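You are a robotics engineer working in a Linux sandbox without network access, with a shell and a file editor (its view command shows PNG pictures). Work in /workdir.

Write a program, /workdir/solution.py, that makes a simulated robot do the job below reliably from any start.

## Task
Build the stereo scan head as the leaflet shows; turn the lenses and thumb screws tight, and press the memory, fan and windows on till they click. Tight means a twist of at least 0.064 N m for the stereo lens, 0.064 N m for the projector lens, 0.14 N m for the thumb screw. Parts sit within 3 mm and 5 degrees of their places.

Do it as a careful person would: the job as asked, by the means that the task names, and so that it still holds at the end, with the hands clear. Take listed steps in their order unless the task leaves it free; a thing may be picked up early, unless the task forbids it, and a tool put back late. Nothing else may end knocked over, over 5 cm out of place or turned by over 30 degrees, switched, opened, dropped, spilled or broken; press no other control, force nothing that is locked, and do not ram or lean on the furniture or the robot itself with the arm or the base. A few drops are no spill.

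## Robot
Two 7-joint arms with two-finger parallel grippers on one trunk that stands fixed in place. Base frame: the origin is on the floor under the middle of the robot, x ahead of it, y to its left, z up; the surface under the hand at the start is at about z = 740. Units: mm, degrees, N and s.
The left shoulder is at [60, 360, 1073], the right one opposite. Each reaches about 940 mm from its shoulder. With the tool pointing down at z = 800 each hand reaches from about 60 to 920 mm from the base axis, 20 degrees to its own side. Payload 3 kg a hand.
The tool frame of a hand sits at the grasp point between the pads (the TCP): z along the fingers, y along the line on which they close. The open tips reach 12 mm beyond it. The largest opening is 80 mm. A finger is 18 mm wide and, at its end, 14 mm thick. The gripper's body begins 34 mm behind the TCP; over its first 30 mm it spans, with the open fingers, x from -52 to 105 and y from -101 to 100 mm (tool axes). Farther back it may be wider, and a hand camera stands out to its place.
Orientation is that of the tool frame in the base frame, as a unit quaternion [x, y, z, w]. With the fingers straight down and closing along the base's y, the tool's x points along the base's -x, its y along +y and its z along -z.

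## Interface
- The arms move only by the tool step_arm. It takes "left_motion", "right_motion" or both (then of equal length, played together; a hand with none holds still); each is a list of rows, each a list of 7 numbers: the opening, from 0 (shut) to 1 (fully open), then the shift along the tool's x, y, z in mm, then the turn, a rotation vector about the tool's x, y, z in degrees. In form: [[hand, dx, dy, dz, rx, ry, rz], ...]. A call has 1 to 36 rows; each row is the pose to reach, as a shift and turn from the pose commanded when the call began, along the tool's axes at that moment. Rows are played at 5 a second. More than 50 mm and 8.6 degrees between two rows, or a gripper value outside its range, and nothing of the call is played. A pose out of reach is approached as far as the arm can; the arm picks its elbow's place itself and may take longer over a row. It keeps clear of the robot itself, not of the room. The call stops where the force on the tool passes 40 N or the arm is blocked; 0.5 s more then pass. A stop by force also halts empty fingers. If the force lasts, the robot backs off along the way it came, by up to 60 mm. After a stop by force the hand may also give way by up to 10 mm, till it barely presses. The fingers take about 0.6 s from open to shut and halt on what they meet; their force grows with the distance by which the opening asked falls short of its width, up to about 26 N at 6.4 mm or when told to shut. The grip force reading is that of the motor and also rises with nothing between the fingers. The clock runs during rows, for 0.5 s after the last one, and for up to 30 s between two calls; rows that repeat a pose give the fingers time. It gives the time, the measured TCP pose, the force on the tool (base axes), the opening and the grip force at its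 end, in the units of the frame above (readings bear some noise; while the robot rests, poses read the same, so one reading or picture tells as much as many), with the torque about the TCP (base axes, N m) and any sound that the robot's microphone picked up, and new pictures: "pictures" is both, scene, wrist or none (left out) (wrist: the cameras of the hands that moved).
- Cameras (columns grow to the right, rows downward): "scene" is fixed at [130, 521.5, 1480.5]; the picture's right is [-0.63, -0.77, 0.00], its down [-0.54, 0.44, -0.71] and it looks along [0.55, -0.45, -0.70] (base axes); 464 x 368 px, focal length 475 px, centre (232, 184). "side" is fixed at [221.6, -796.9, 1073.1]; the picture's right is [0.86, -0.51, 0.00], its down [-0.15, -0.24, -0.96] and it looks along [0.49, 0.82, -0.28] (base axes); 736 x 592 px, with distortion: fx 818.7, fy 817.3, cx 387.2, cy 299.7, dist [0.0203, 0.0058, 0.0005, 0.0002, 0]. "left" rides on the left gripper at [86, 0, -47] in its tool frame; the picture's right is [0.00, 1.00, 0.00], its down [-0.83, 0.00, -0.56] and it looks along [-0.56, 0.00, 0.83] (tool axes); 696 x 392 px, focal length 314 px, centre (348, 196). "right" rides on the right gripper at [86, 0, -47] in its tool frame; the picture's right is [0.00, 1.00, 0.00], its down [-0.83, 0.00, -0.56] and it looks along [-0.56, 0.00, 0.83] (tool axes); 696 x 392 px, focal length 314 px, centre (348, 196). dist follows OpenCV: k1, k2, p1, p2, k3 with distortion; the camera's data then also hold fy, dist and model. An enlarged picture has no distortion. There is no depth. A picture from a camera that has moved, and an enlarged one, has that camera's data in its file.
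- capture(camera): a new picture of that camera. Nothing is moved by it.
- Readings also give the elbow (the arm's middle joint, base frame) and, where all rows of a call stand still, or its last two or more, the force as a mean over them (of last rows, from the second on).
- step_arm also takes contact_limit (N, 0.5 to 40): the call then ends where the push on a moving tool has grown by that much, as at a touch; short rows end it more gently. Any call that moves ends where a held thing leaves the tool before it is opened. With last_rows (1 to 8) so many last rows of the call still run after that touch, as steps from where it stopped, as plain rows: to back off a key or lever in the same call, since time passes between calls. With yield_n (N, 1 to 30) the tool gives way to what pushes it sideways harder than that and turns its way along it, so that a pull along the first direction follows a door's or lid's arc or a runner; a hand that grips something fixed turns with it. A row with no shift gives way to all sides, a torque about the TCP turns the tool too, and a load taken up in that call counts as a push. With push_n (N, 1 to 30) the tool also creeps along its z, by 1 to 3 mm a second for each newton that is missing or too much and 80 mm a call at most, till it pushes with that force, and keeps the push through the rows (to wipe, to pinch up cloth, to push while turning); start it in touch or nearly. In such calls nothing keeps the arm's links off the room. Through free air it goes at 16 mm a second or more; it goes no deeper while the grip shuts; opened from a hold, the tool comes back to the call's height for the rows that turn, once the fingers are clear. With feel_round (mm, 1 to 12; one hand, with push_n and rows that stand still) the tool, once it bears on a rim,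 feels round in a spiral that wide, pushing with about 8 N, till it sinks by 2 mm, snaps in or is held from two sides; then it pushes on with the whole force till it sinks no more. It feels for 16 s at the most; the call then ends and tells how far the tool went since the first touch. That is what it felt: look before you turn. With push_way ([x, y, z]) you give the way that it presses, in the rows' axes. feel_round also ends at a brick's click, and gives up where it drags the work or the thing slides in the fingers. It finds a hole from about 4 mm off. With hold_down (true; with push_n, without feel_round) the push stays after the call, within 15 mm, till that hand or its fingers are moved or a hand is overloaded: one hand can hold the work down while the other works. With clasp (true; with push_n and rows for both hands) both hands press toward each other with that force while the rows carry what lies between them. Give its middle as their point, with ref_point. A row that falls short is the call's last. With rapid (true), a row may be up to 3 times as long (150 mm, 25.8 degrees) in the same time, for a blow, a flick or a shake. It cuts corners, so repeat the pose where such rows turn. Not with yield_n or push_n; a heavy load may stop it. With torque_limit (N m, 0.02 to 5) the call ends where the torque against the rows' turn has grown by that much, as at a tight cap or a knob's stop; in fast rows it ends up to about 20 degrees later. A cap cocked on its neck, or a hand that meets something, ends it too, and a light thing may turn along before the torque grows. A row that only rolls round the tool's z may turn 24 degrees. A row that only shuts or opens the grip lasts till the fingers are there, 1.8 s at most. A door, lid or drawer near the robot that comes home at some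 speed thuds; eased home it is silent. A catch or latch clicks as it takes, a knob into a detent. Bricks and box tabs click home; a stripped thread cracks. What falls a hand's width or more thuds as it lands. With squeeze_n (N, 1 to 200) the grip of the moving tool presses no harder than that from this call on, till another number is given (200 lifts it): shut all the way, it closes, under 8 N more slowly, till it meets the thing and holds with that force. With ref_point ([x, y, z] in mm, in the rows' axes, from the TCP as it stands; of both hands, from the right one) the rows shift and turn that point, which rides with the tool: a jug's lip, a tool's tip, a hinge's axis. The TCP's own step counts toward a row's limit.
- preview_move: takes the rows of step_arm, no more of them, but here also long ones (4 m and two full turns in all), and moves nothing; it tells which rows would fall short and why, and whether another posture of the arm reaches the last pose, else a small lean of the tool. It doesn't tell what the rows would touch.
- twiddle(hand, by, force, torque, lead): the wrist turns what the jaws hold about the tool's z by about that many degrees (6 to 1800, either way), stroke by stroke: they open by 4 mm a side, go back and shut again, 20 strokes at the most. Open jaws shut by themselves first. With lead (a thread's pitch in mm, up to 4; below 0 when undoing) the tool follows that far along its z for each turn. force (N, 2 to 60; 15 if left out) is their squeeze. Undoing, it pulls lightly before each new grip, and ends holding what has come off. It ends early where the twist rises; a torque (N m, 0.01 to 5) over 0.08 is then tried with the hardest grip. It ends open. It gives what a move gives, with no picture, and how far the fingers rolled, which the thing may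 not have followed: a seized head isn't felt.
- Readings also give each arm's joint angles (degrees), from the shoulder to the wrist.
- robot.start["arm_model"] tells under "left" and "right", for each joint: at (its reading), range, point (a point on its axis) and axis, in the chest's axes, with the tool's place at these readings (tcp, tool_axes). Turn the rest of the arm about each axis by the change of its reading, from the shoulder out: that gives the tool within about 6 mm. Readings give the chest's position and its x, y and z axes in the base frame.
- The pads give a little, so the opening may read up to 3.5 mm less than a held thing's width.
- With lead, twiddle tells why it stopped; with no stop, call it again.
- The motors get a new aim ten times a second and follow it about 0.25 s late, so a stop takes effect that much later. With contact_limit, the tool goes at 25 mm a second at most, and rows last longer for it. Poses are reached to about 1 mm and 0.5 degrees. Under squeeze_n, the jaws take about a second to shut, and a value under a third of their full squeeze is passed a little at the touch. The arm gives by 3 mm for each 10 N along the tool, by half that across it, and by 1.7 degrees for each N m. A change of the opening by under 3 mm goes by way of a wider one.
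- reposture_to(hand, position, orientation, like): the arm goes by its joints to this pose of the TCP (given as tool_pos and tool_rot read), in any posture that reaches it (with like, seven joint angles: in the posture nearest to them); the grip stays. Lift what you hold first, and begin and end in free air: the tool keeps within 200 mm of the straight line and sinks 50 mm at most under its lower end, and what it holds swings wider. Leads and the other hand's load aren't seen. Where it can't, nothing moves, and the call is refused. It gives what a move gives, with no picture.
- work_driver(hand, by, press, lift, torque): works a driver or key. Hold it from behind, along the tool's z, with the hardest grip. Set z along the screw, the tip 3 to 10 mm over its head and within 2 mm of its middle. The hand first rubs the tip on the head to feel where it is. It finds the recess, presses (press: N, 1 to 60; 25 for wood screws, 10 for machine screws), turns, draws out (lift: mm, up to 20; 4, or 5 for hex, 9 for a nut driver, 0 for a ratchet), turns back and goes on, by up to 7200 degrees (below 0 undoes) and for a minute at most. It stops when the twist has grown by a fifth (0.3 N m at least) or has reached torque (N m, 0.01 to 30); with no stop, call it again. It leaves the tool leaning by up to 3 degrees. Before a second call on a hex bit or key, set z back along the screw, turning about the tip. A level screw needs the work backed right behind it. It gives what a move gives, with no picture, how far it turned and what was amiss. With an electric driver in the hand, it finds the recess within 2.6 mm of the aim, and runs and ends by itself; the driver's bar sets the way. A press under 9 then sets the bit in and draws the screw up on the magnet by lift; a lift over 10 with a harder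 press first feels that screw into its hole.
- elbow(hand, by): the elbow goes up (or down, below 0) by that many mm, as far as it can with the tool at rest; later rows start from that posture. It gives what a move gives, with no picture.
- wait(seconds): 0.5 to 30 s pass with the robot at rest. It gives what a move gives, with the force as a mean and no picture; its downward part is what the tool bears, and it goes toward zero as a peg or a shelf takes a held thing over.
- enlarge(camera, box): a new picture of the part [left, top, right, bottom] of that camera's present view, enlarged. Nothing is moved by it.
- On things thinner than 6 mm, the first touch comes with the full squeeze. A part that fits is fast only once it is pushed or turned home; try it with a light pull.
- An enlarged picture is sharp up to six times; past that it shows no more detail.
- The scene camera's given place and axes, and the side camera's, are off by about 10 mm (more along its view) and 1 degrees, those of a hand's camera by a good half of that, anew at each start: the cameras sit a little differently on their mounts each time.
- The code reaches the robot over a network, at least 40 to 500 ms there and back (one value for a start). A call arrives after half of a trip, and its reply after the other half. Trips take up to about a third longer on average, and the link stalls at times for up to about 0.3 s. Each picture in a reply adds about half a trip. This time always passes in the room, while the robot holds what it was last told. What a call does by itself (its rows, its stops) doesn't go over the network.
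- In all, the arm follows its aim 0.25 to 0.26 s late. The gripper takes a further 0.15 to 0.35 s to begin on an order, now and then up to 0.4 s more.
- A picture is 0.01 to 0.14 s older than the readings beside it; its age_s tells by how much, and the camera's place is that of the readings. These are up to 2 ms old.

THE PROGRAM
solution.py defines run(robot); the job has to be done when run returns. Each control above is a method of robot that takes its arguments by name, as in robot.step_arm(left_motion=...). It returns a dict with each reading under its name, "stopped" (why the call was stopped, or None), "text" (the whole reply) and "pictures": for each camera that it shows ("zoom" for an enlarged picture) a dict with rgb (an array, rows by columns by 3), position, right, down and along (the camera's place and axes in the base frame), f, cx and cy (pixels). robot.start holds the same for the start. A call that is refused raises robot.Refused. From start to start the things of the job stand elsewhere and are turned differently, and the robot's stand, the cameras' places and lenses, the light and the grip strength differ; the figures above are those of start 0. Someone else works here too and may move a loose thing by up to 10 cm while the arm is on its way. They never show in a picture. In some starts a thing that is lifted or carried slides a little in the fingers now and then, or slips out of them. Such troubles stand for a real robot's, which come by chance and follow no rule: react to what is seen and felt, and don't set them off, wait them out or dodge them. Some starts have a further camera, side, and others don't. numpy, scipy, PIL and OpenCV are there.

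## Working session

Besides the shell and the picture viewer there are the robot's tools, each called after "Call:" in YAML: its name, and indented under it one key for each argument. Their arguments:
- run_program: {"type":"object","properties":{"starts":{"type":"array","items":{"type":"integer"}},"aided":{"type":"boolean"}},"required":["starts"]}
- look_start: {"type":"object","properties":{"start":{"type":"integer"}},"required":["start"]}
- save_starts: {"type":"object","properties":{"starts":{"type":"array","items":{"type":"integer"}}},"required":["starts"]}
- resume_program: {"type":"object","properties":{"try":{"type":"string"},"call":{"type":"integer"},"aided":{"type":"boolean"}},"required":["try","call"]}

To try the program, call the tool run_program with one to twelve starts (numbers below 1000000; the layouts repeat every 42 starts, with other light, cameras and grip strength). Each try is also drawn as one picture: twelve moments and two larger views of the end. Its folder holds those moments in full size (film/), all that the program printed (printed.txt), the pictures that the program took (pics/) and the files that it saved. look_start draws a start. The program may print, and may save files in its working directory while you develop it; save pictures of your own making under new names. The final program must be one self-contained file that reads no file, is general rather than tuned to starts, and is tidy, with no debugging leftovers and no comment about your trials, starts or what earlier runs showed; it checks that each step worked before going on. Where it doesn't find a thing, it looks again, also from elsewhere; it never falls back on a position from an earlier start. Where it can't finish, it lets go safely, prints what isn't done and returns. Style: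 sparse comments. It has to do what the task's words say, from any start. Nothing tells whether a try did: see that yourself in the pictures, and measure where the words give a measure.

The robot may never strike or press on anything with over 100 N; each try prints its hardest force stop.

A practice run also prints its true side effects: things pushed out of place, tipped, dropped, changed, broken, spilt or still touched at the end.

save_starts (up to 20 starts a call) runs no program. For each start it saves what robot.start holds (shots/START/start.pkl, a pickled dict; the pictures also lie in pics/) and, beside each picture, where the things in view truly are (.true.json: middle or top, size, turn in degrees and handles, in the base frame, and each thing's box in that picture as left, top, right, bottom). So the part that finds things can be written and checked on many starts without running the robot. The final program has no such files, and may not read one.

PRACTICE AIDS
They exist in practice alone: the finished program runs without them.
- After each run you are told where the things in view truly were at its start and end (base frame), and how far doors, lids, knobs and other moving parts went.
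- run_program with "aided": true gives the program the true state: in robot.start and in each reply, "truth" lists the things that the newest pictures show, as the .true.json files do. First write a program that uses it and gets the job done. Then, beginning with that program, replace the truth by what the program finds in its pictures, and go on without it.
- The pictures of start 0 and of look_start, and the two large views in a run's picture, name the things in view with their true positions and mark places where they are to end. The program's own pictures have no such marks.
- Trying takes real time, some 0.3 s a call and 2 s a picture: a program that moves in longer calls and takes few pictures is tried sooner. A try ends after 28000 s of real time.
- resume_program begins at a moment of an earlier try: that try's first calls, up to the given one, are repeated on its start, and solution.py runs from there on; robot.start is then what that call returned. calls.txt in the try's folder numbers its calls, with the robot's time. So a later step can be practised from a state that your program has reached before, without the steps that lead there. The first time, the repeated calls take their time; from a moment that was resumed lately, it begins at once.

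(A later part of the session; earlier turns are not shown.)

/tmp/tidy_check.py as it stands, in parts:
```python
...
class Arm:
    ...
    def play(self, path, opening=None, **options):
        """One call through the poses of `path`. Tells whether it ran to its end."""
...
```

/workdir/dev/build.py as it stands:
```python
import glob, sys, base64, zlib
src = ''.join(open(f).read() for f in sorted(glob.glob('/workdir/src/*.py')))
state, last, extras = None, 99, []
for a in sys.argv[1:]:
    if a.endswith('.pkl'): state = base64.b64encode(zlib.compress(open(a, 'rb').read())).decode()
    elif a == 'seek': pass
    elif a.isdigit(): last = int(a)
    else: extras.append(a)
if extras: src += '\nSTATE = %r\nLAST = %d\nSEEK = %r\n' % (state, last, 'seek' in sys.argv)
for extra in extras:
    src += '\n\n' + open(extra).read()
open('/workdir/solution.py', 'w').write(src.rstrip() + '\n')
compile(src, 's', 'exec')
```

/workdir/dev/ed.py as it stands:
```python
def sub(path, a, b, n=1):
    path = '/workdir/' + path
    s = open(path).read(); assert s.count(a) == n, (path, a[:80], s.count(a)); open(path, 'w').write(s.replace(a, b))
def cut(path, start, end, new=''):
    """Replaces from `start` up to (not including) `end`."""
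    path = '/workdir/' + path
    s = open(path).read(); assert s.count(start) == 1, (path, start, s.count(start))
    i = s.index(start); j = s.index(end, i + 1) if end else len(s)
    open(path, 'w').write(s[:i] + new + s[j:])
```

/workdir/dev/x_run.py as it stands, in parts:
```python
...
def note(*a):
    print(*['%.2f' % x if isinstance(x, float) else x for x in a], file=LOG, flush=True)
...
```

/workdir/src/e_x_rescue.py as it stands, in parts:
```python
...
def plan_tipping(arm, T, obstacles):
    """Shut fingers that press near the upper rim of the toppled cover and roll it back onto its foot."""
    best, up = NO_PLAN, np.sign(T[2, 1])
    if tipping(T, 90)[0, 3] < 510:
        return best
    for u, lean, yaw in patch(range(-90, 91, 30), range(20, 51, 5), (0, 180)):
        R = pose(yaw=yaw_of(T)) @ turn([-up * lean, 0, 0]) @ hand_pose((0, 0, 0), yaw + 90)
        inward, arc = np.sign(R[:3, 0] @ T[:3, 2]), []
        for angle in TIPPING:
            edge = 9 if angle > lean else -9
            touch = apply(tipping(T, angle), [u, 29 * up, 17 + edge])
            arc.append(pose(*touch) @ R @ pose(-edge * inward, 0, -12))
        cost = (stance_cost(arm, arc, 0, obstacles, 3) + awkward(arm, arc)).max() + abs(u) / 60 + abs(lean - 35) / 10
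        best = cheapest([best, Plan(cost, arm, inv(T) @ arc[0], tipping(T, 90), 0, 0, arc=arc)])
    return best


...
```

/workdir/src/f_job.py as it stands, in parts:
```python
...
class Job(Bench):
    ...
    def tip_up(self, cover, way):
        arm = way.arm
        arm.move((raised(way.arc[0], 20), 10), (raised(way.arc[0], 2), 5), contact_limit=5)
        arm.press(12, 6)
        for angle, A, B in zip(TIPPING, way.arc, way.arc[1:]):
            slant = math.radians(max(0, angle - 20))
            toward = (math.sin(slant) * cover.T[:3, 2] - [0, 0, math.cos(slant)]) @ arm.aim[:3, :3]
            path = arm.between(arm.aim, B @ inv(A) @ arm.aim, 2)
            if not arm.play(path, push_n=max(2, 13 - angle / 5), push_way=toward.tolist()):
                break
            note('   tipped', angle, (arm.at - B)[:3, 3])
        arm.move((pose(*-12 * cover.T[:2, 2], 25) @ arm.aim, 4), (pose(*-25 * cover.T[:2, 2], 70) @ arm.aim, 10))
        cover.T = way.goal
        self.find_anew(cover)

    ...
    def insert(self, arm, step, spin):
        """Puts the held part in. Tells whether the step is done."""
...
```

```bash
cd /workdir && grep -v ' fit #' runs/050_start91/log.txt | head -70 | cut -c1-200
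```

```text
   #37 step_arm r 3  t=125 j=35,46,-18,73,14,63,-79 p=[749.2 -67.8 931.7] F=[-0.2  0.1  0.2] M=0.040 g=0 w=10.1 
   #38 step_arm r 6  t=126 j=35,44,-18,71,13,67,-78 p=[748.5 -66.6 971.1] F=[-0.6  0.1  0. ] M=0.000 g=0 w=10.1 
== checkpoint seek call 38
   #39 step_arm r 18  t=131 j=27,48,-7,62,-3,52,-155 p=[ 830.8  -57.1 1000.4] F=[ 0.2 -0.2  0.1] M=0.030 g=0 w=79.8 
   #41 step_arm r 21  t=136 j=33,48,-24,61,14,78,-48 p=[ 772.3 -127.3  988.1] F=[ 0.1 -0.4 -0.6] M=-0.020 g=0 w=79.8 
   #43 step_arm r 16  t=140 j=42,53,-32,54,29,81,46 p=[743.  -17.5 987.3] F=[-0.5  0.3 -0.2] M=0.020 g=0 w=79.8 
   spot cover 0.75 [837.72 -68.12 769.  ] 90.00
   #45 step_arm r 12  t=146 j=61,41,-30,85,23,60,16 p=[623.1  74.  926.6] F=[ 0.4 -0.1  0. ] M=0.000 g=0 w=79.8 
   #47 step_arm r 8  t=149 j=54,31,-34,103,22,52,0 p=[ 654.6 -103.   924.7] F=[-0.2  0.5 -0.2] M=0.010 g=0 w=79.8 
relocate 0.64 [0.07 0.09] -0.01
== checkpoint route call 48
cover / cover relay right 0.73 [ -0.   -43.99   8.49] (array([  0.96, -34.99,   0.  ]), -178.42771466914377) 0 0 None
   #49 step_arm r 24  t=155 j=28,48,-9,79,-12,24,-135 p=[831.5 -70.3 925.7] F=[ 0.1  1.  -0.8] M=0.000 g=25 w=0.0 
   #50 step_arm r 8  t=157 j=26,58,-9,73,-18,18,-142 p=[846.4 -67.6 857.8] F=[-0.8 -0.4 -0.8] M=-0.010 g=25 w=0.0 
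   still there 0.89 0.39
   #52 step_arm r 9 {'contact_limit': 5} t=160 j=28,63,-11,71,-16,15,-142 p=[845.3 -68.1 814.4] F=[ 0.3  0.7 -0.1] M=-0.010 g=25 w=0.0 
   #53 step_arm r 6 {'push_n': 12} t=162 j=28,63,-11,71,-16,14,-141 p=[846.  -67.4 813. ] F=[-4.2 -1.8 12. ] M=0.000 g=25 w=0.0 
   #54 step_arm r 6 {'push_n': 13.0} t=164 j=29,62,-12,74,-17,12,-140 p=[837.7 -67.7 813.7] F=[ 2.3 -0.5 11.4] M=-0.040 g=25 w=0.0 
   tipped 0 [1.68 0.46 0.2 ]
   #55 step_arm r 6 {'push_n': 11.0} t=166 j=30,60,-13,78,-17,11,-139 p=[826.6 -68.1 812.7] F=[ 0.3 -0.3  9.3] M=0.020 g=25 w=0.0 
   tipped 10 [0.7  0.34 0.47]
   #56 step_arm r 6 {'push_n': 9.0} t=168 j=31,58,-14,81,-18,9,-138 p=[815.9 -68.4 809.3] F=[-0.9  0.2  8. ] M=-0.030 g=25 w=0.0 
   tipped 20 [-0.25  0.31  0.08]
   #57 step_arm r 6 {'push_n': 7.0} t=170 j=32,58,-15,84,-18,7,-136 p=[805.1 -68.8 805.1] F=[0.8 0.2 5.3] M=-0.020 g=26 w=0.0 
   tipped 30 [-1.02  0.18 -0.71]
   #58 step_arm r 6 {'push_n': 5.0} t=172 j=33,57,-16,86,-19,6,-135 p=[795.  -70.1 796. ] F=[ 0.3 -0.2  0.4] M=0.000 g=25 w=0.0 
   tipped 40 [-0.77 -0.83 -5.87]
   #59 step_arm r 6 {'push_n': 3.0} t=173 j=34,58,-16,87,-19,5,-134 p=[789.  -69.9 784.2] F=[-0.5  0.2 -0.2] M=-0.010 g=25 w=0.0 
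   tipped 50 [  2.74  -0.37 -11.98]
   #60 step_arm r 6 {'push_n': 2} t=175 j=35,59,-17,88,-19,3,-133 p=[783.3 -69.9 773.7] F=[-0.2  0.1  0.3] M=0.010 g=25 w=0.0 
   tipped 60 [  5.42  -0.14 -15.24]
   #61 step_arm r 14  t=179 j=38,47,-18,98,-22,5,-132 p=[758.9 -69.8 843.1] F=[-0.4  0.4  0.6] M=0.000 g=25 w=0.0 
== checkpoint seek call 61
   #62 step_arm r 12  t=182 j=24,45,-3,67,-7,50,-154 p=[825.  -70.  999.4] F=[-0.3  0.3 -0.1] M=0.010 g=0 w=80.2 
   #64 step_arm r 21  t=187 j=31,45,-20,65,11,76,-47 p=[ 768.9 -139.1  989.3] F=[-1.1  0.   0.7] M=0.000 g=0 w=80.2 
   #66 step_arm r 16  t=191 j=41,50,-29,59,26,79,45 p=[739.9 -29.4 988.8] F=[-0.2  0.5  0. ] M=0.010 g=0 w=80.2 
   spot cover 0.74 [834.91 -66.73 769.  ] 90.00
== checkpoint route call 67
cover / cover relay right 0.72 [ -0.   -43.99   8.49] (array([  0.94, -34.99,   0.  ]), -178.4573080947622) 0 0 None
   #68 step_arm r 24  t=200 j=31,43,-12,76,-2,38,-103 p=[817.2 -56.6 988.4] F=[-0.4 -0.8 -0.3] M=-0.010 g=25 w=0.0 
   #69 step_arm r 17  t=204 j=27,57,-9,74,-19,17,-141 p=[843.2 -67.  856.9] F=[-0.5 -0.7 -0.3] M=0.020 g=25 w=0.0 
   still there 0.90 0.49
   #71 step_arm r 9 {'contact_limit': 5} t=207 j=28,62,-10,72,-17,15,-141 p=[843.  -66.8 814.4] F=[-0.2 -0.3  0. ] M=-0.030 g=25 w=0.0 
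   #72 step_arm r 6 {'push_n': 12} t=209 j=28,63,-10,71,-17,14,-140 p=[843.7 -66.  813.1] F=[-2.7 -2.4 13.4] M=-0.010 g=25 w=0.0 
   #73 step_arm r 6 {'push_n': 13.0} t=211 j=29,61,-11,74,-18,12,-139 p=[835.4 -66.3 813.7] F=[ 2.2 -1.  14.1] M=0.000 g=26 w=0.0 
   tipped 0 [2.19 0.47 0.2 ]
   #74 step_arm r 6 {'push_n': 11.0} t=213 j=30,60,-12,78,-18,11,-138 p=[824.2 -66.6 812.8] F=[-0.8 -0.7 11.2] M=0.000 g=25 w=0.0 
   tipped 10 [1.12 0.45 0.57]
   #75 step_arm r 6 {'push_n': 9.0} t=214 j=31,58,-13,81,-19,10,-137 p=[813.8 -66.7 810. ] F=[-1.5 -1.9  7.6] M=0.010 g=25 w=0.0 
   tipped 20 [0.47 0.61 0.78]
   #76 step_arm r 6 {'push_n': 7.0} t=216 j=32,57,-14,84,-19,8,-135 p=[803.1 -67.3 803.9] F=[-0.3 -0.6  0.6] M=-0.010 g=25 w=0.0 
   tipped 30 [-0.2   0.28 -1.91]
   #77 step_arm r 6 {'push_n': 5.0} t=218 j=33,59,-15,84,-20,6,-134 p=[796.5 -67.5 786.2] F=[-0.1  0.   0.1] M=0.000 g=25 w=0.0 
   tipped 40 [  3.55   0.36 -15.67]
   #78 step_arm r 6 {'push_n': 3.0} t=220 j=34,60,-16,85,-20,5,-133 p=[791.  -67.3 773.8] F=[-0.7  0.5 -0.2] M=-0.010 g=26 w=0.0 
   tipped 50 [  7.56   0.81 -22.38]
   #79 step_arm r 6 {'push_n': 2} t=222 j=34,61,-17,86,-20,4,-132 p=[785.4 -68.6 763.1] F=[-0.1 -0.2 -0.3] M=-0.020 g=25 w=0.0 
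   tipped 60 [ 10.33  -0.26 -25.84]
   #80 step_arm r 14  t=225 j=37,48,-18,97,-23,5,-131 p=[760.3 -69.4 834.4] F=[-0.1 -0.7 -0.2] M=0.020 g=25 w=0.0 
== checkpoint seek call 80
   #81 step_arm r 12  t=228 j=23,45,-2,67,-8,49,-154 p=[823.5 -67.5 999.8] F=[ 0.7 -0.2 -0.6] M=-0.040 g=0 w=79.7 
   #83 step_arm r 21  t=234 j=32,45,-21,66,12,75,-48 p=[ 765.9 -136.6  986.6] F=[-0.1  0.2 -0.3] M=0.020 g=0 w=79.7 
   #85 step_arm r 16  t=238 j=42,50,-30,60,27,79,45 p=[736.5 -26.4 988.5] F=[-0.6  0.8 -0.6] M=-0.010 g=0 w=79.7 
   spot cover 0.78 [829.5  -66.23 769.  ] 90.00
== checkpoint route call 86
cover / cover relay right 0.82 [ -0.   -43.99   8.49] (array([  0.55, -35.  ,   0.  ]), -179.10344068066513) 0 0 None
   #87 step_arm r 24  t=246 j=32,42,-12,77,-2,38,-102 p=[812.4 -57.2 987.3] F=[-0.3 -0.9 -0.2] M=0.010 g=25 w=0.1 
   #88 step_arm r 17  t=251 j=27,56,-9,76,-19,16,-140 p=[838.  -65.9 857.1] F=[-0.7 -0.4 -0.6] M=-0.010 g=26 w=0.1 
   still there 0.90 0.09
Traceback (most recent call last):
```

View /workdir/runs/050_start91/film.png

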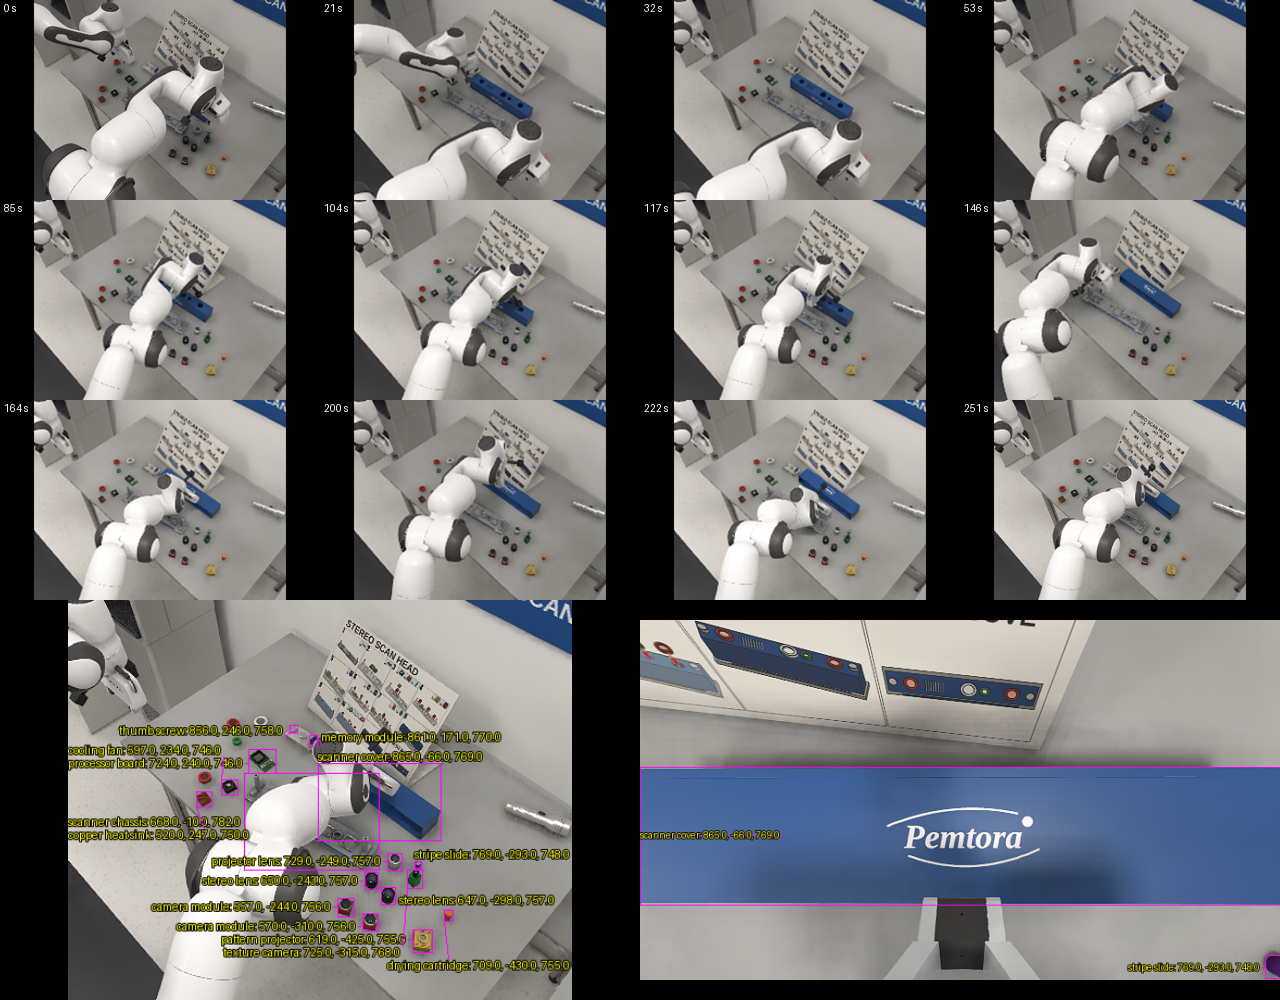

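```bash
cd /workdir && python3 - <<'EOF'
import sys; sys.path.insert(0,'dev')
from ed import sub
sub('src/e_x_rescue.py', "17 + edge", "13 + edge")
sub('src/f_job.py', "push_n=max(2, 13 - angle / 5)", "push_n=min(18, max(2, 34 - 0.6 * angle))")
EOF
python3 dev/build.py dev/x_run.py dev/e_topple.py runs/049_start91/ck_036.pkl
```

```text
(no output)
```

Call:
resume_program:
  try: "049_start91"
  call: 60

```text
start 91: the program ran to its end; ended at 257 s after 59 calls; force stops 0; side effects: none; picture: runs/051_start91/film.png
truly, at the start (base frame, mm): scanner chassis middle [668.0, -10.0, 782.0], turned -80.0 degrees; processor board middle [724.0, 240.0, 746.0], turned -92.0 degrees; copper heat sink middle [520.0, 247.0, 750.0], turned -96.0 degrees; camera module middle [557.0, -244.0, 756.0], turned -64.0 degrees; camera module middle [570.0, -310.0, 756.0], turned -56.0 degrees; pattern projector middle [619.0, -425.0, 755.0], turned -55.0 degrees; stripe slide middle [769.0, -293.0, 748.0], turned -56.0 degrees; texture camera middle [725.0, -315.0, 768.0], turned -97.0 degrees; drying cartridge middle [709.0, -430.0, 755.0], turned -102.0 degrees; scanner cover middle [812.0, -57.0, 776.0], turned -84.0 degrees; cooling fan middle [597.0, 234.0, 746.0], turned -102.0 degrees; memory module middle [861.0, 171.0, 770.0], turned -86.0 degrees; stereo lens middle [650.0, -243.0, 757.0], turned -103.0 degrees; stereo lens middle [647.0, -298.0, 757.0], turned -63.0 degrees; projector lens middle [729.0, -249.0, 757.0], turned -84.0 degrees; thumb screw middle [856.0, 246.0, 758.0], turned -86.0 degrees
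truly, at the end (base frame, mm): scanner chassis middle [668.0, -10.0, 782.0], turned -80.0 degrees; processor board middle [724.0, 240.0, 746.0], turned -92.0 degrees; copper heat sink middle [520.0, 247.0, 750.0], turned -96.0 degrees; camera module middle [557.0, -244.0, 756.0], turned -64.0 degrees; camera module middle [570.0, -310.0, 756.0], turned -56.0 degrees; pattern projector middle [619.0, -425.0, 755.0], turned -55.0 degrees; stripe slide middle [769.0, -293.0, 748.0], turned -56.0 degrees; texture camera middle [725.0, -315.0, 768.0], turned -97.0 degrees; drying cartridge middle [709.0, -430.0, 755.0], turned -102.0 degrees; scanner cover middle [668.0, -10.0, 792.0], turned -81.0 degrees; cooling fan middle [597.0, 234.0, 746.0], turned -102.0 degrees; memory module middle [861.0, 171.0, 770.0], turned -86.0 degrees; stereo lens middle [650.0, -243.0, 757.0], turned -103.0 degrees; stereo lens middle [647.0, -298.0, 757.0], turned -63.0 degrees; projector lens middle [729.0, -249.0, 757.0], turned -84.0 degrees; thumb screw middle [856.0, 246.0, 758.0], turned -86.0 degrees
tilt 90
done
```

```bash
cd /workdir && grep -v ' fit #' runs/051_start91/log.txt | sed -n '/still there/,$p' | head -70 | cut -c1-200
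```

```text
   still there 0.89 0.22
   #52 step_arm r 9 {'contact_limit': 5} t=161 j=28,62,-10,72,-17,14,-141 p=[841.4 -68.  814. ] F=[0.1 0.1 0. ] M=0.000 g=25 w=0.0 
   #53 step_arm r 6 {'push_n': 12} t=162 j=28,62,-10,72,-17,14,-140 p=[841.8 -67.6 813.1] F=[-2.  -0.5 10.8] M=-0.010 g=24 w=0.0 
   #54 step_arm r 6 {'push_n': 18} t=164 j=29,61,-12,75,-18,12,-139 p=[833.5 -67.6 813.1] F=[ 1.8 -1.8 17.6] M=-0.010 g=25 w=0.0 
   tipped 0 [1.49 0.73 0.29]
   #55 step_arm r 6 {'push_n': 18} t=166 j=30,59,-12,79,-18,10,-138 p=[822.  -68.3 811.2] F=[-2.9 -1.7 17.1] M=0.010 g=25 w=0.0 
   tipped 10 [-0.07  0.31  0.34]
   #56 step_arm r 6 {'push_n': 18} t=168 j=31,59,-14,81,-19,8,-136 p=[812.1 -67.4 803.1] F=[-2.7  0.3 11. ] M=-0.020 g=25 w=0.0 
   tipped 20 [-0.52  1.47 -4.12]
   #57 step_arm r 6 {'push_n': 16.0} t=170 j=32,62,-14,81,-19,7,-135 p=[804.9 -69.4 774.1] F=[ 0.5 -0.4  0.5] M=0.020 g=25 w=0.0 
   tipped 30 [  1.92  -0.27 -29.14]
   #58 step_arm r 6 {'push_n': 10.0} t=172 j=32,64,-15,79,-19,5,-134 p=[804.6 -69.4 755.3] F=[-1.6 -1.8 12.1] M=-0.030 g=25 w=0.0 
   tipped 40 [ 11.47   0.01 -43.5 ]
   #59 step_arm r 6 {'push_n': 4.0} t=174 j=33,64,-17,81,-20,3,-132 p=[798.8 -69.7 755.2] F=[10.4 -0.7 14.3] M=0.060 g=25 w=0.0 
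   tipped 50 [ 14.61  -0.04 -37.52]
   #60 step_arm r 6 {'push_n': 2} t=176 j=34,63,-18,84,-20,2,-131 p=[792.  -70.3 755.3] F=[22.7 -0.9 18.3] M=0.090 g=25 w=0.0 
   tipped 60 [ 15.56  -0.43 -29.88]
   #61 step_arm r 14  t=179 j=37,51,-19,96,-22,3,-130 p=[759.6 -69.6 810. ] F=[-0.7  0.3  0.2] M=0.000 g=25 w=0.0 
== checkpoint seek call 61
   #62 step_arm r 13  t=182 j=23,45,-2,67,-8,49,-154 p=[825.1 -69.7 999.2] F=[0.1 0.8 0.1] M=-0.010 g=0 w=80.0 
   #64 step_arm r 21  t=188 j=30,45,-19,65,10,75,-47 p=[ 768.3 -138.1  989.6] F=[ 0.5 -0.3 -0.1] M=0.000 g=0 w=80.0 
   #66 step_arm r 16  t=192 j=41,50,-28,58,26,80,46 p=[740.1 -28.7 988.6] F=[-0.7  0.6 -0.6] M=0.030 g=0 w=80.0 
   spot cover 0.81 [853.45 -67.8  740.  ] 0.00
cover / cover relay right 5.26 [ 0.86 -1.54 69.19] (array([ 11.81, -12.43,   0.  ]), 98.66558635223278) 8 60.80 None
   #68 step_arm r 28  t=202 j=24,63,-8,57,18,46,-88 p=[840.3 -69.7 851.8] F=[0.7 0.2 0.5] M=-0.040 g=0 w=76.9 
   #70 step_arm r 10 {'contact_limit': 8} t=206 j=22,72,-7,47,18,47,-88 p=[850.8 -69.1 809.3] F=[0.8 0.4 0.5] M=0.020 g=0 w=76.9 
   #71 step_arm r 3  t=208 j=22,71,-7,47,18,47,-88 p=[850.5 -69.3 809.7] F=[0.1 0.9 1.6] M=0.020 g=32 w=61.3 
   #72 step_arm r 13 {'contact_limit': 12} t=211 j=25,55,-7,78,22,33,-94 p=[792.  -89.1 810.5] F=[ 1.  -0.4  0.2] M=-0.050 g=31 w=61.0 
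   #73 step_arm r 10 {'push_n': 3} t=214 j=25,55,-7,78,22,33,-94 p=[792.1 -89.  810.5] F=[ 0.2 -0.5  2.4] M=-0.040 g=32 w=61.0 
   #74 step_arm r 4 {'push_n': 1} t=216 j=25,55,-7,78,22,33,-94 p=[792.  -89.  810.5] F=[0.8 0.8 0.8] M=-0.070 g=31 w=61.0 
   #75 step_arm r 3  t=217 j=25,55,-7,78,22,33,-94 p=[792.  -89.1 810.6] F=[-0.5 -0.2 -0.7] M=0.000 g=0 w=72.1 
   #76 step_arm r 6  t=219 j=25,50,-7,82,21,34,-93 p=[784.1 -90.2 843.9] F=[0.  0.6 0.2] M=0.020 g=0 w=72.1 
cover / cover final right 0.51 [ 0. -0. 71.] (array([0., 0., 0.]), 97.16341735538161) 7 58 None
   #77 step_arm r 6  t=221 j=28,60,-13,58,12,64,-82 p=[792.3 -87.9 856.6] F=[-1.1  0.9  0.6] M=0.010 g=0 w=72.1 
   #79 step_arm r 10 {'contact_limit': 8} t=224 j=27,65,-12,55,12,61,-82 p=[793.9 -87.7 810.6] F=[ 1.   0.2 -0.4] M=0.030 g=0 w=72.1 
   #80 step_arm r 3  t=226 j=27,65,-12,55,12,61,-82 p=[794.1 -87.7 810.8] F=[ 0.3  0.1 -0.3] M=-0.010 g=32 w=58.0 
   in hand 0.86
   #82 step_arm r 7 {'contact_limit': 10} t=228 j=27,62,-12,57,12,62,-81 p=[793.4 -87.1 836.5] F=[ 0.2  0.6 -1.9] M=0.000 g=32 w=58.0 
   #83 step_arm r 14  t=232 j=40,36,-12,89,9,55,-75 p=[668.4 -11.1 920.9] F=[ 0.9  0.3 -3. ] M=0.010 g=32 w=58.0 
   sag 0.25 0.84
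   #85 step_arm r 12 {'contact_limit': 6} t=236 j=40,44,-12,90,11,48,-76 p=[668.1  -9.8 842. ] F=[ 0.1  0.  -3. ] M=0.020 g=33 w=58.0 
   #86 step_arm r 4  t=238 j=40,44,-12,90,11,48,-76 p=[668.1  -9.8 842. ] F=[ 0.   0.3 -3.3] M=-0.030 g=32 w=58.0 
   #87 step_arm r 4  t=240 j=40,44,-12,90,11,48,-76 p=[668.1  -9.8 842. ] F=[-0.4  0.3 -2.3] M=-0.020 g=32 w=58.0 
   #88 step_arm r 4  t=241 j=40,44,-12,90,11,48,-76 p=[668. -10. 841.] F=[-0.2 -0.6 -2.4] M=0.020 g=32 w=58.0 
   #89 step_arm r 4  t=242 j=40,44,-12,90,12,48,-76 p=[668.6  -9.2 841.4] F=[-0.4 -0.6 -2.5] M=0.040 g=32 w=58.0 
   #90 step_arm r 21 {'push_n': 4, 'yield_n': 1.5} t=247 j=40,45,-12,89,12,47,-76 p=[668.4  -9.1 826.9] F=[-0.7 -0.1  1.4] M=-0.020 g=32 w=58.0 
   level [-0.65 -0.04  0.1 ] [ 0.01  0.16 -0.11]
   #91 step_arm r 5 {'push_n': 1} t=249 j=40,45,-12,89,12,47,-76 p=[668.   -9.5 827.2] F=[ 0.4 -0.3 -3.3] M=0.120 g=33 w=58.0 
   #92 step_arm r 3  t=251 j=40,45,-12,89,12,47,-76 p=[668.1  -9.4 826.9] F=[-0.5  0.4  0.3] M=-0.010 g=0 w=65.8 
   #93 step_arm r 7  t=253 j=40,41,-12,90,10,51,-75 p=[668.9 -10.  872.2] F=[ 0.4 -0.5 -0.1] M=-0.010 g=0 w=65.8 
   left [-0.05 -0.7 ] 0.30 0.83
   #95 step_arm r 16  t=257 j=26,-22,-34,144,-15,55,2 p=[ 478.5 -430.4 1031.6] F=[-0.3  0.5  0.4] M=0.010 g=0 w=65.8 
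```

```bash
cd /workdir && python3 - <<'EOF'
import sys; sys.path.insert(0,'dev')
from ed import sub
sub('src/e_x_rescue.py', "13 + edge", "15 + edge")
sub('src/f_job.py', """            if not arm.play(path, push_n=min(18, max(2, 34 - 0.6 * angle)), push_way=toward.tolist()):
                break
            note('   tipped', angle, (arm.at - B)[:3, 3])
""", """            whole = arm.play(path, push_n=min(18, max(2, 34 - 0.6 * angle)), push_way=toward.tolist())
            note('   tipped', angle, (arm.at - B)[:3, 3])
            if not whole or arm.at[2, 3] < B[2, 3] - 8:
                break
""")
EOF
python3 dev/build.py dev/x_run.py dev/e_topple.py runs/049_start91/ck_036.pkl
```

```text
(no output)
```

Call:
resume_program:
  try: "049_start91"
  call: 60

```text
start 91: the program ran to its end; ended at 293 s after 72 calls; force stops 0; side effects: none; picture: runs/052_start91/film.png
truly, at the start (base frame, mm): scanner chassis middle [668.0, -10.0, 782.0], turned -80.0 degrees; processor board middle [724.0, 240.0, 746.0], turned -92.0 degrees; copper heat sink middle [520.0, 247.0, 750.0], turned -96.0 degrees; camera module middle [557.0, -244.0, 756.0], turned -64.0 degrees; camera module middle [570.0, -310.0, 756.0], turned -56.0 degrees; pattern projector middle [619.0, -425.0, 755.0], turned -55.0 degrees; stripe slide middle [769.0, -293.0, 748.0], turned -56.0 degrees; texture camera middle [725.0, -315.0, 768.0], turned -97.0 degrees; drying cartridge middle [709.0, -430.0, 755.0], turned -102.0 degrees; scanner cover middle [812.0, -57.0, 776.0], turned -84.0 degrees; cooling fan middle [597.0, 234.0, 746.0], turned -102.0 degrees; memory module middle [861.0, 171.0, 770.0], turned -86.0 degrees; stereo lens middle [650.0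, -243.0, 757.0], turned -103.0 degrees; stereo lens middle [647.0, -298.0, 757.0], turned -63.0 degrees; projector lens middle [729.0, -249.0, 757.0], turned -84.0 degrees; thumb screw middle [856.0, 246.0, 758.0], turned -86.0 degrees
truly, at the end (base frame, mm): scanner chassis middle [668.0, -10.0, 782.0], turned -80.0 degrees; processor board middle [724.0, 240.0, 746.0], turned -92.0 degrees; copper heat sink middle [520.0, 247.0, 750.0], turned -96.0 degrees; camera module middle [557.0, -244.0, 756.0], turned -64.0 degrees; camera module middle [570.0, -310.0, 756.0], turned -56.0 degrees; pattern projector middle [619.0, -425.0, 755.0], turned -55.0 degrees; stripe slide middle [769.0, -293.0, 748.0], turned -56.0 degrees; texture camera middle [725.0, -315.0, 768.0], turned -97.0 degrees; drying cartridge middle [709.0, -430.0, 755.0], turned -102.0 degrees; scanner cover middle [668.0, -10.0, 792.0], turned -80.0 degrees; cooling fan middle [597.0, 234.0, 746.0], turned -102.0 degrees; memory module middle [861.0, 171.0, 770.0], turned -86.0 degrees; stereo lens middle [650.0, -243.0, 757.0], turned -103.0 degrees; stereo lens middle [647.0, -298.0, 757.0], turned -63.0 degrees; projector lens middle [729.0, -249.0, 757.0], turned -84.0 degrees; thumb screw middle [856.0, 246.0, 758.0], turned -86.0 degrees
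tilt 90
done
```

```bash
cd /workdir && grep -v ' fit #' runs/052_start91/log.txt | sed -n '/still there/,$p' | head -44 | cut -c1-200
```

```text
   still there 0.89 0.18
   #52 step_arm r 9 {'contact_limit': 5} t=161 j=28,62,-10,72,-16,14,-142 p=[843.3 -68.  814.8] F=[0.1 0.1 0. ] M=0.000 g=25 w=0.0 
   #53 step_arm r 6 {'push_n': 12} t=163 j=28,63,-11,71,-16,14,-141 p=[844.2 -67.1 813.1] F=[-1.9 -0.6 11. ] M=-0.030 g=24 w=0.0 
   #54 step_arm r 6 {'push_n': 18} t=165 j=29,61,-12,74,-17,12,-140 p=[836.  -67.2 813.3] F=[ 2.3 -1.6 18.3] M=-0.010 g=25 w=0.0 
   tipped 0 [2.01 1.11 0.15]
   #55 step_arm r 6 {'push_n': 18} t=166 j=30,60,-13,78,-18,10,-138 p=[824.  -67.8 811.7] F=[-2.7 -1.1 17.6] M=0.010 g=25 w=0.0 
   tipped 10 [0.04 0.79 0.15]
   #56 step_arm r 6 {'push_n': 18} t=168 j=31,60,-14,81,-18,9,-137 p=[812.9 -68.7 796.8] F=[ 0.5 -0.4  0.9] M=0.000 g=25 w=0.0 
   tipped 20 [ -1.46   0.16 -11.42]
   #57 step_arm r 14  t=172 j=33,47,-14,92,-20,10,-136 p=[789.2 -68.9 867.2] F=[ 0.4  1.2 -0.8] M=-0.030 g=26 w=0.0 
== checkpoint seek call 57
   #58 step_arm r 11  t=175 j=23,45,-2,68,-8,49,-154 p=[824.  -69.4 998.7] F=[-0.5  0.2 -0.3] M=0.000 g=0 w=80.1 
   #60 step_arm r 21  t=180 j=30,45,-20,65,11,75,-47 p=[ 768.1 -138.4  988.9] F=[ 0.4 -0.3  0.3] M=0.000 g=0 w=80.1 
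   #62 step_arm r 16  t=184 j=41,50,-29,58,26,80,45 p=[739.9 -29.2 988.7] F=[ 0.  -0.4  0.4] M=0.020 g=0 w=80.1 
   spot cover 0.77 [838.08 -64.52 769.  ] 90.00
== checkpoint route call 63
cover / cover relay right 0.72 [ -0.   -43.99   6.49] (array([  0.52, -35.  ,   0.  ]), -179.1551025152484) 0 0 None
   #64 step_arm r 24  t=193 j=31,44,-11,75,-3,39,-102 p=[818.5 -55.  988. ] F=[ 0.7 -0.2  0.1] M=-0.010 g=25 w=0.1 
   #65 step_arm r 17  t=197 j=26,57,-8,74,-19,18,-140 p=[844.  -65.6 857.1] F=[-0.1  0.3 -0.3] M=0.010 g=25 w=0.1 
   still there 0.90 0.12
   #67 step_arm r 9 {'contact_limit': 5} t=200 j=26,63,-9,70,-20,16,-138 p=[844.4 -64.7 814.2] F=[-0.5 -0.7  0.6] M=-0.010 g=26 w=0.1 
   #68 step_arm r 6 {'push_n': 12} t=202 j=27,63,-9,70,-20,15,-138 p=[845.  -64.2 813.1] F=[-2.1 -1.1 10.9] M=0.000 g=25 w=0.1 
   #69 step_arm r 6 {'push_n': 18} t=204 j=28,62,-10,74,-21,13,-136 p=[836.9 -64.3 813.4] F=[ 2.  -1.1 19.1] M=-0.040 g=25 w=0.1 
   tipped 0 [2.5  0.27 0.25]
   #70 step_arm r 6 {'push_n': 18} t=206 j=29,60,-12,77,-22,12,-135 p=[825.2 -64.5 812. ] F=[-1.9 -2.4 18.9] M=-0.050 g=25 w=0.1 
   tipped 10 [0.83 0.22 0.45]
   #71 step_arm r 6 {'push_n': 18} t=208 j=30,59,-12,80,-22,10,-133 p=[815.3 -63.7 805.7] F=[-2.3 -0.7 11.6] M=-0.040 g=25 w=0.1 
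   tipped 20 [ 0.54  1.16 -2.52]
   #72 step_arm r 6 {'push_n': 16.0} t=210 j=31,59,-14,82,-23,8,-132 p=[805.  -64.8 791.7] F=[-0.6  0.7  0.3] M=0.020 g=25 w=0.1 
   tipped 30 [  0.07   0.21 -12.83]
   #73 step_arm r 14  t=213 j=33,47,-14,93,-25,10,-131 p=[779.5 -66.2 862.1] F=[-0.5  0.  -0.2] M=0.020 g=25 w=0.1 
== checkpoint seek call 73
   #74 step_arm r 10  t=216 j=22,46,0,65,-10,50,-153 p=[ 827.4  -63.7 1000.5] F=[-0.5  0.1  0.3] M=-0.010 g=0 w=79.8 
   #76 step_arm r 21  t=221 j=29,46,-17,64,9,76,-46 p=[ 769.6 -133.6  987.1] F=[0.2 0.1 0. ] M=-0.010 g=0 w=79.8 
   #78 step_arm r 16  t=225 j=40,51,-27,58,25,80,46 p=[740.2 -24.4 987.2] F=[ 0.1 -0.1 -0.8] M=-0.010 g=0 w=79.8 
   spot cover 0.84 [850.51 -64.52 740.  ] 0.00
cover / cover relay right 2.16 [34.55  0.   70.99] (array([34.82, -3.54,  0.  ]), -95.79711415116434) 8 58.00 None
   #80 step_arm r 22  t=234 j=20,68,-16,48,55,63,85 p=[846.7 -98.5 854.7] F=[ 0.1 -1.  -0.1] M=-0.020 g=0 w=73.7 
   #82 step_arm r 10 {'contact_limit': 8} t=237 j=19,74,-14,44,55,61,85 p=[846.9 -98.4 810.2] F=[-0.6  0.5 -0.8] M=0.010 g=0 w=73.7 
   #83 step_arm r 3  t=239 j=19,74,-14,44,55,61,85 p=[846.9 -98.4 810.3] F=[-0.2  1.5 -0.9] M=0.140 g=31 w=57.8 
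   #84 step_arm r 13 {'contact_limit': 12} t=242 j=22,60,-16,69,59,60,68 p=[ 790.6 -119.1  812.2] F=[ 0.1 -0.2 -3.3] M=0.020 g=32 w=57.9 
   #85 step_arm r 10 {'push_n': 3} t=245 j=22,60,-16,69,59,60,68 p=[ 791.2 -119.5  810.3] F=[-1.1 -0.1  0. ] M=0.000 g=32 w=57.9 
   #86 step_arm r 4 {'push_n': 1} t=247 j=22,60,-16,68,59,60,68 p=[ 791.2 -119.4  810.5] F=[ 0.2 -0.3 -1.7] M=0.000 g=32 w=57.9 
   #87 step_arm r 3  t=248 j=22,60,-16,68,59,60,68 p=[ 791.2 -119.3  810.6] F=[-0.7  0.5  0.2] M=0.010 g=0 w=69.1 
```

```bash
cd /workdir && python3 - <<'EOF'
import sys; sys.path.insert(0,'dev')
from ed import sub
sub('src/e_x_rescue.py', "15 + edge", "14 + edge")
sub('src/e_x_rescue.py', '''roll it back onto its foot."""''', '''roll it back onto its foot,
    unless that would bring it to the table's edge."""''')
EOF
cp -r src old/src_v15 && python3 dev/final.py && cp solution.py old/tidy_v2.py && wc solution.py && grep -nE "note\(|open\(|pickle|truth|start [0-9]|run [0-9]|trial|TODO" solution.py; grep -n "#" solution.py | head -40; sed -n 1,30p solution.py; tail -14 solution.py
```

```text
2384 lines
  2383  15236 116094 solution.py
20:# ---------------------------------------------------------------- poses
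85:# ---------------------------------------------------------------- edge models
194:# ---------------------------------------------------------------- pictures
196:TONES = np.float32([[9, 20, 11], [9, -20, 11], [9, 0, -22]])  # brightness and two colour differences
259:# ---------------------------------------------------------------- fitting
397:# ---------------------------------------------------------------- the kit
465:RACKED = MEMORY, SCREW  # these cannot stand by themselves
474:# ---------------------------------------------------------------- finding things
620:# ---------------------------------------------------------------- finding a thing however it lies
918:# ---------------------------------------------------------------- arms
1159:# ---------------------------------------------------------------- planning
1170:STROKE = 120  # degrees that the wrist turns a thread at a time
1171:MARGINS = ((7, 0), (3.5, 1.5), (2, 4))  # room beside each pad before it closes, and what that costs
1196:        self.stood = None  # its last place on the table
1342:# ---------------------------------------------------------------- planning for a thing that has fallen over
1617:# ---------------------------------------------------------------- the job
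1621:# A part goes on its base at u along it. Its foot enters at the level `entry`, comes to `rest` under a light
1622:# push and ends at `seat`, clicked home or turned tight.
1645:# Kind, how many, and the side on which they are laid out (0: either).
1651:# The left hand's place, yaw and pitch for the first pictures; the right hand mirrors them.
1655:# Places over which to look for a thing that is missing.
1660:LEAD = 0.9  # of the threads, per turn
2219:            # A weak grip may slip on the head before it reaches the higher torque.
"""Builds the stereo scan head.

Every thing is found by fitting a 3D edge model to the hand cameras' pictures; the same fit calibrates the
cameras and measures how a part sits in the fingers. Poses are 4x4 matrices, in mm.
"""
import collections
import contextlib
import copy
import functools
import math
import re

import cv2
import numpy as np
from scipy.spatial.transform import Rotation

TABLE = 740.0


# ---------------------------------------------------------------- poses

def unit(v):
    return v / np.maximum(np.linalg.norm(v, axis=-1, keepdims=True), 1e-9)


def turn(rotvec):
    T = np.eye(4)
    T[:3, :3] = Rotation.from_rotvec(rotvec, degrees=True).as_matrix()
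    return T

                self.park(arm)


def run(robot):
    job = Job(robot)
    try:
        job.survey()
        for step in STEPS:
            job.fit_part(step)
        print('The scan head is built.')
    except Exception as reason:
        undone = [step.name for step in STEPS if step.name not in job.named]
        print(f'Stopped, because {reason}. Not done:', ', '.join(undone))
    job.finish()
```

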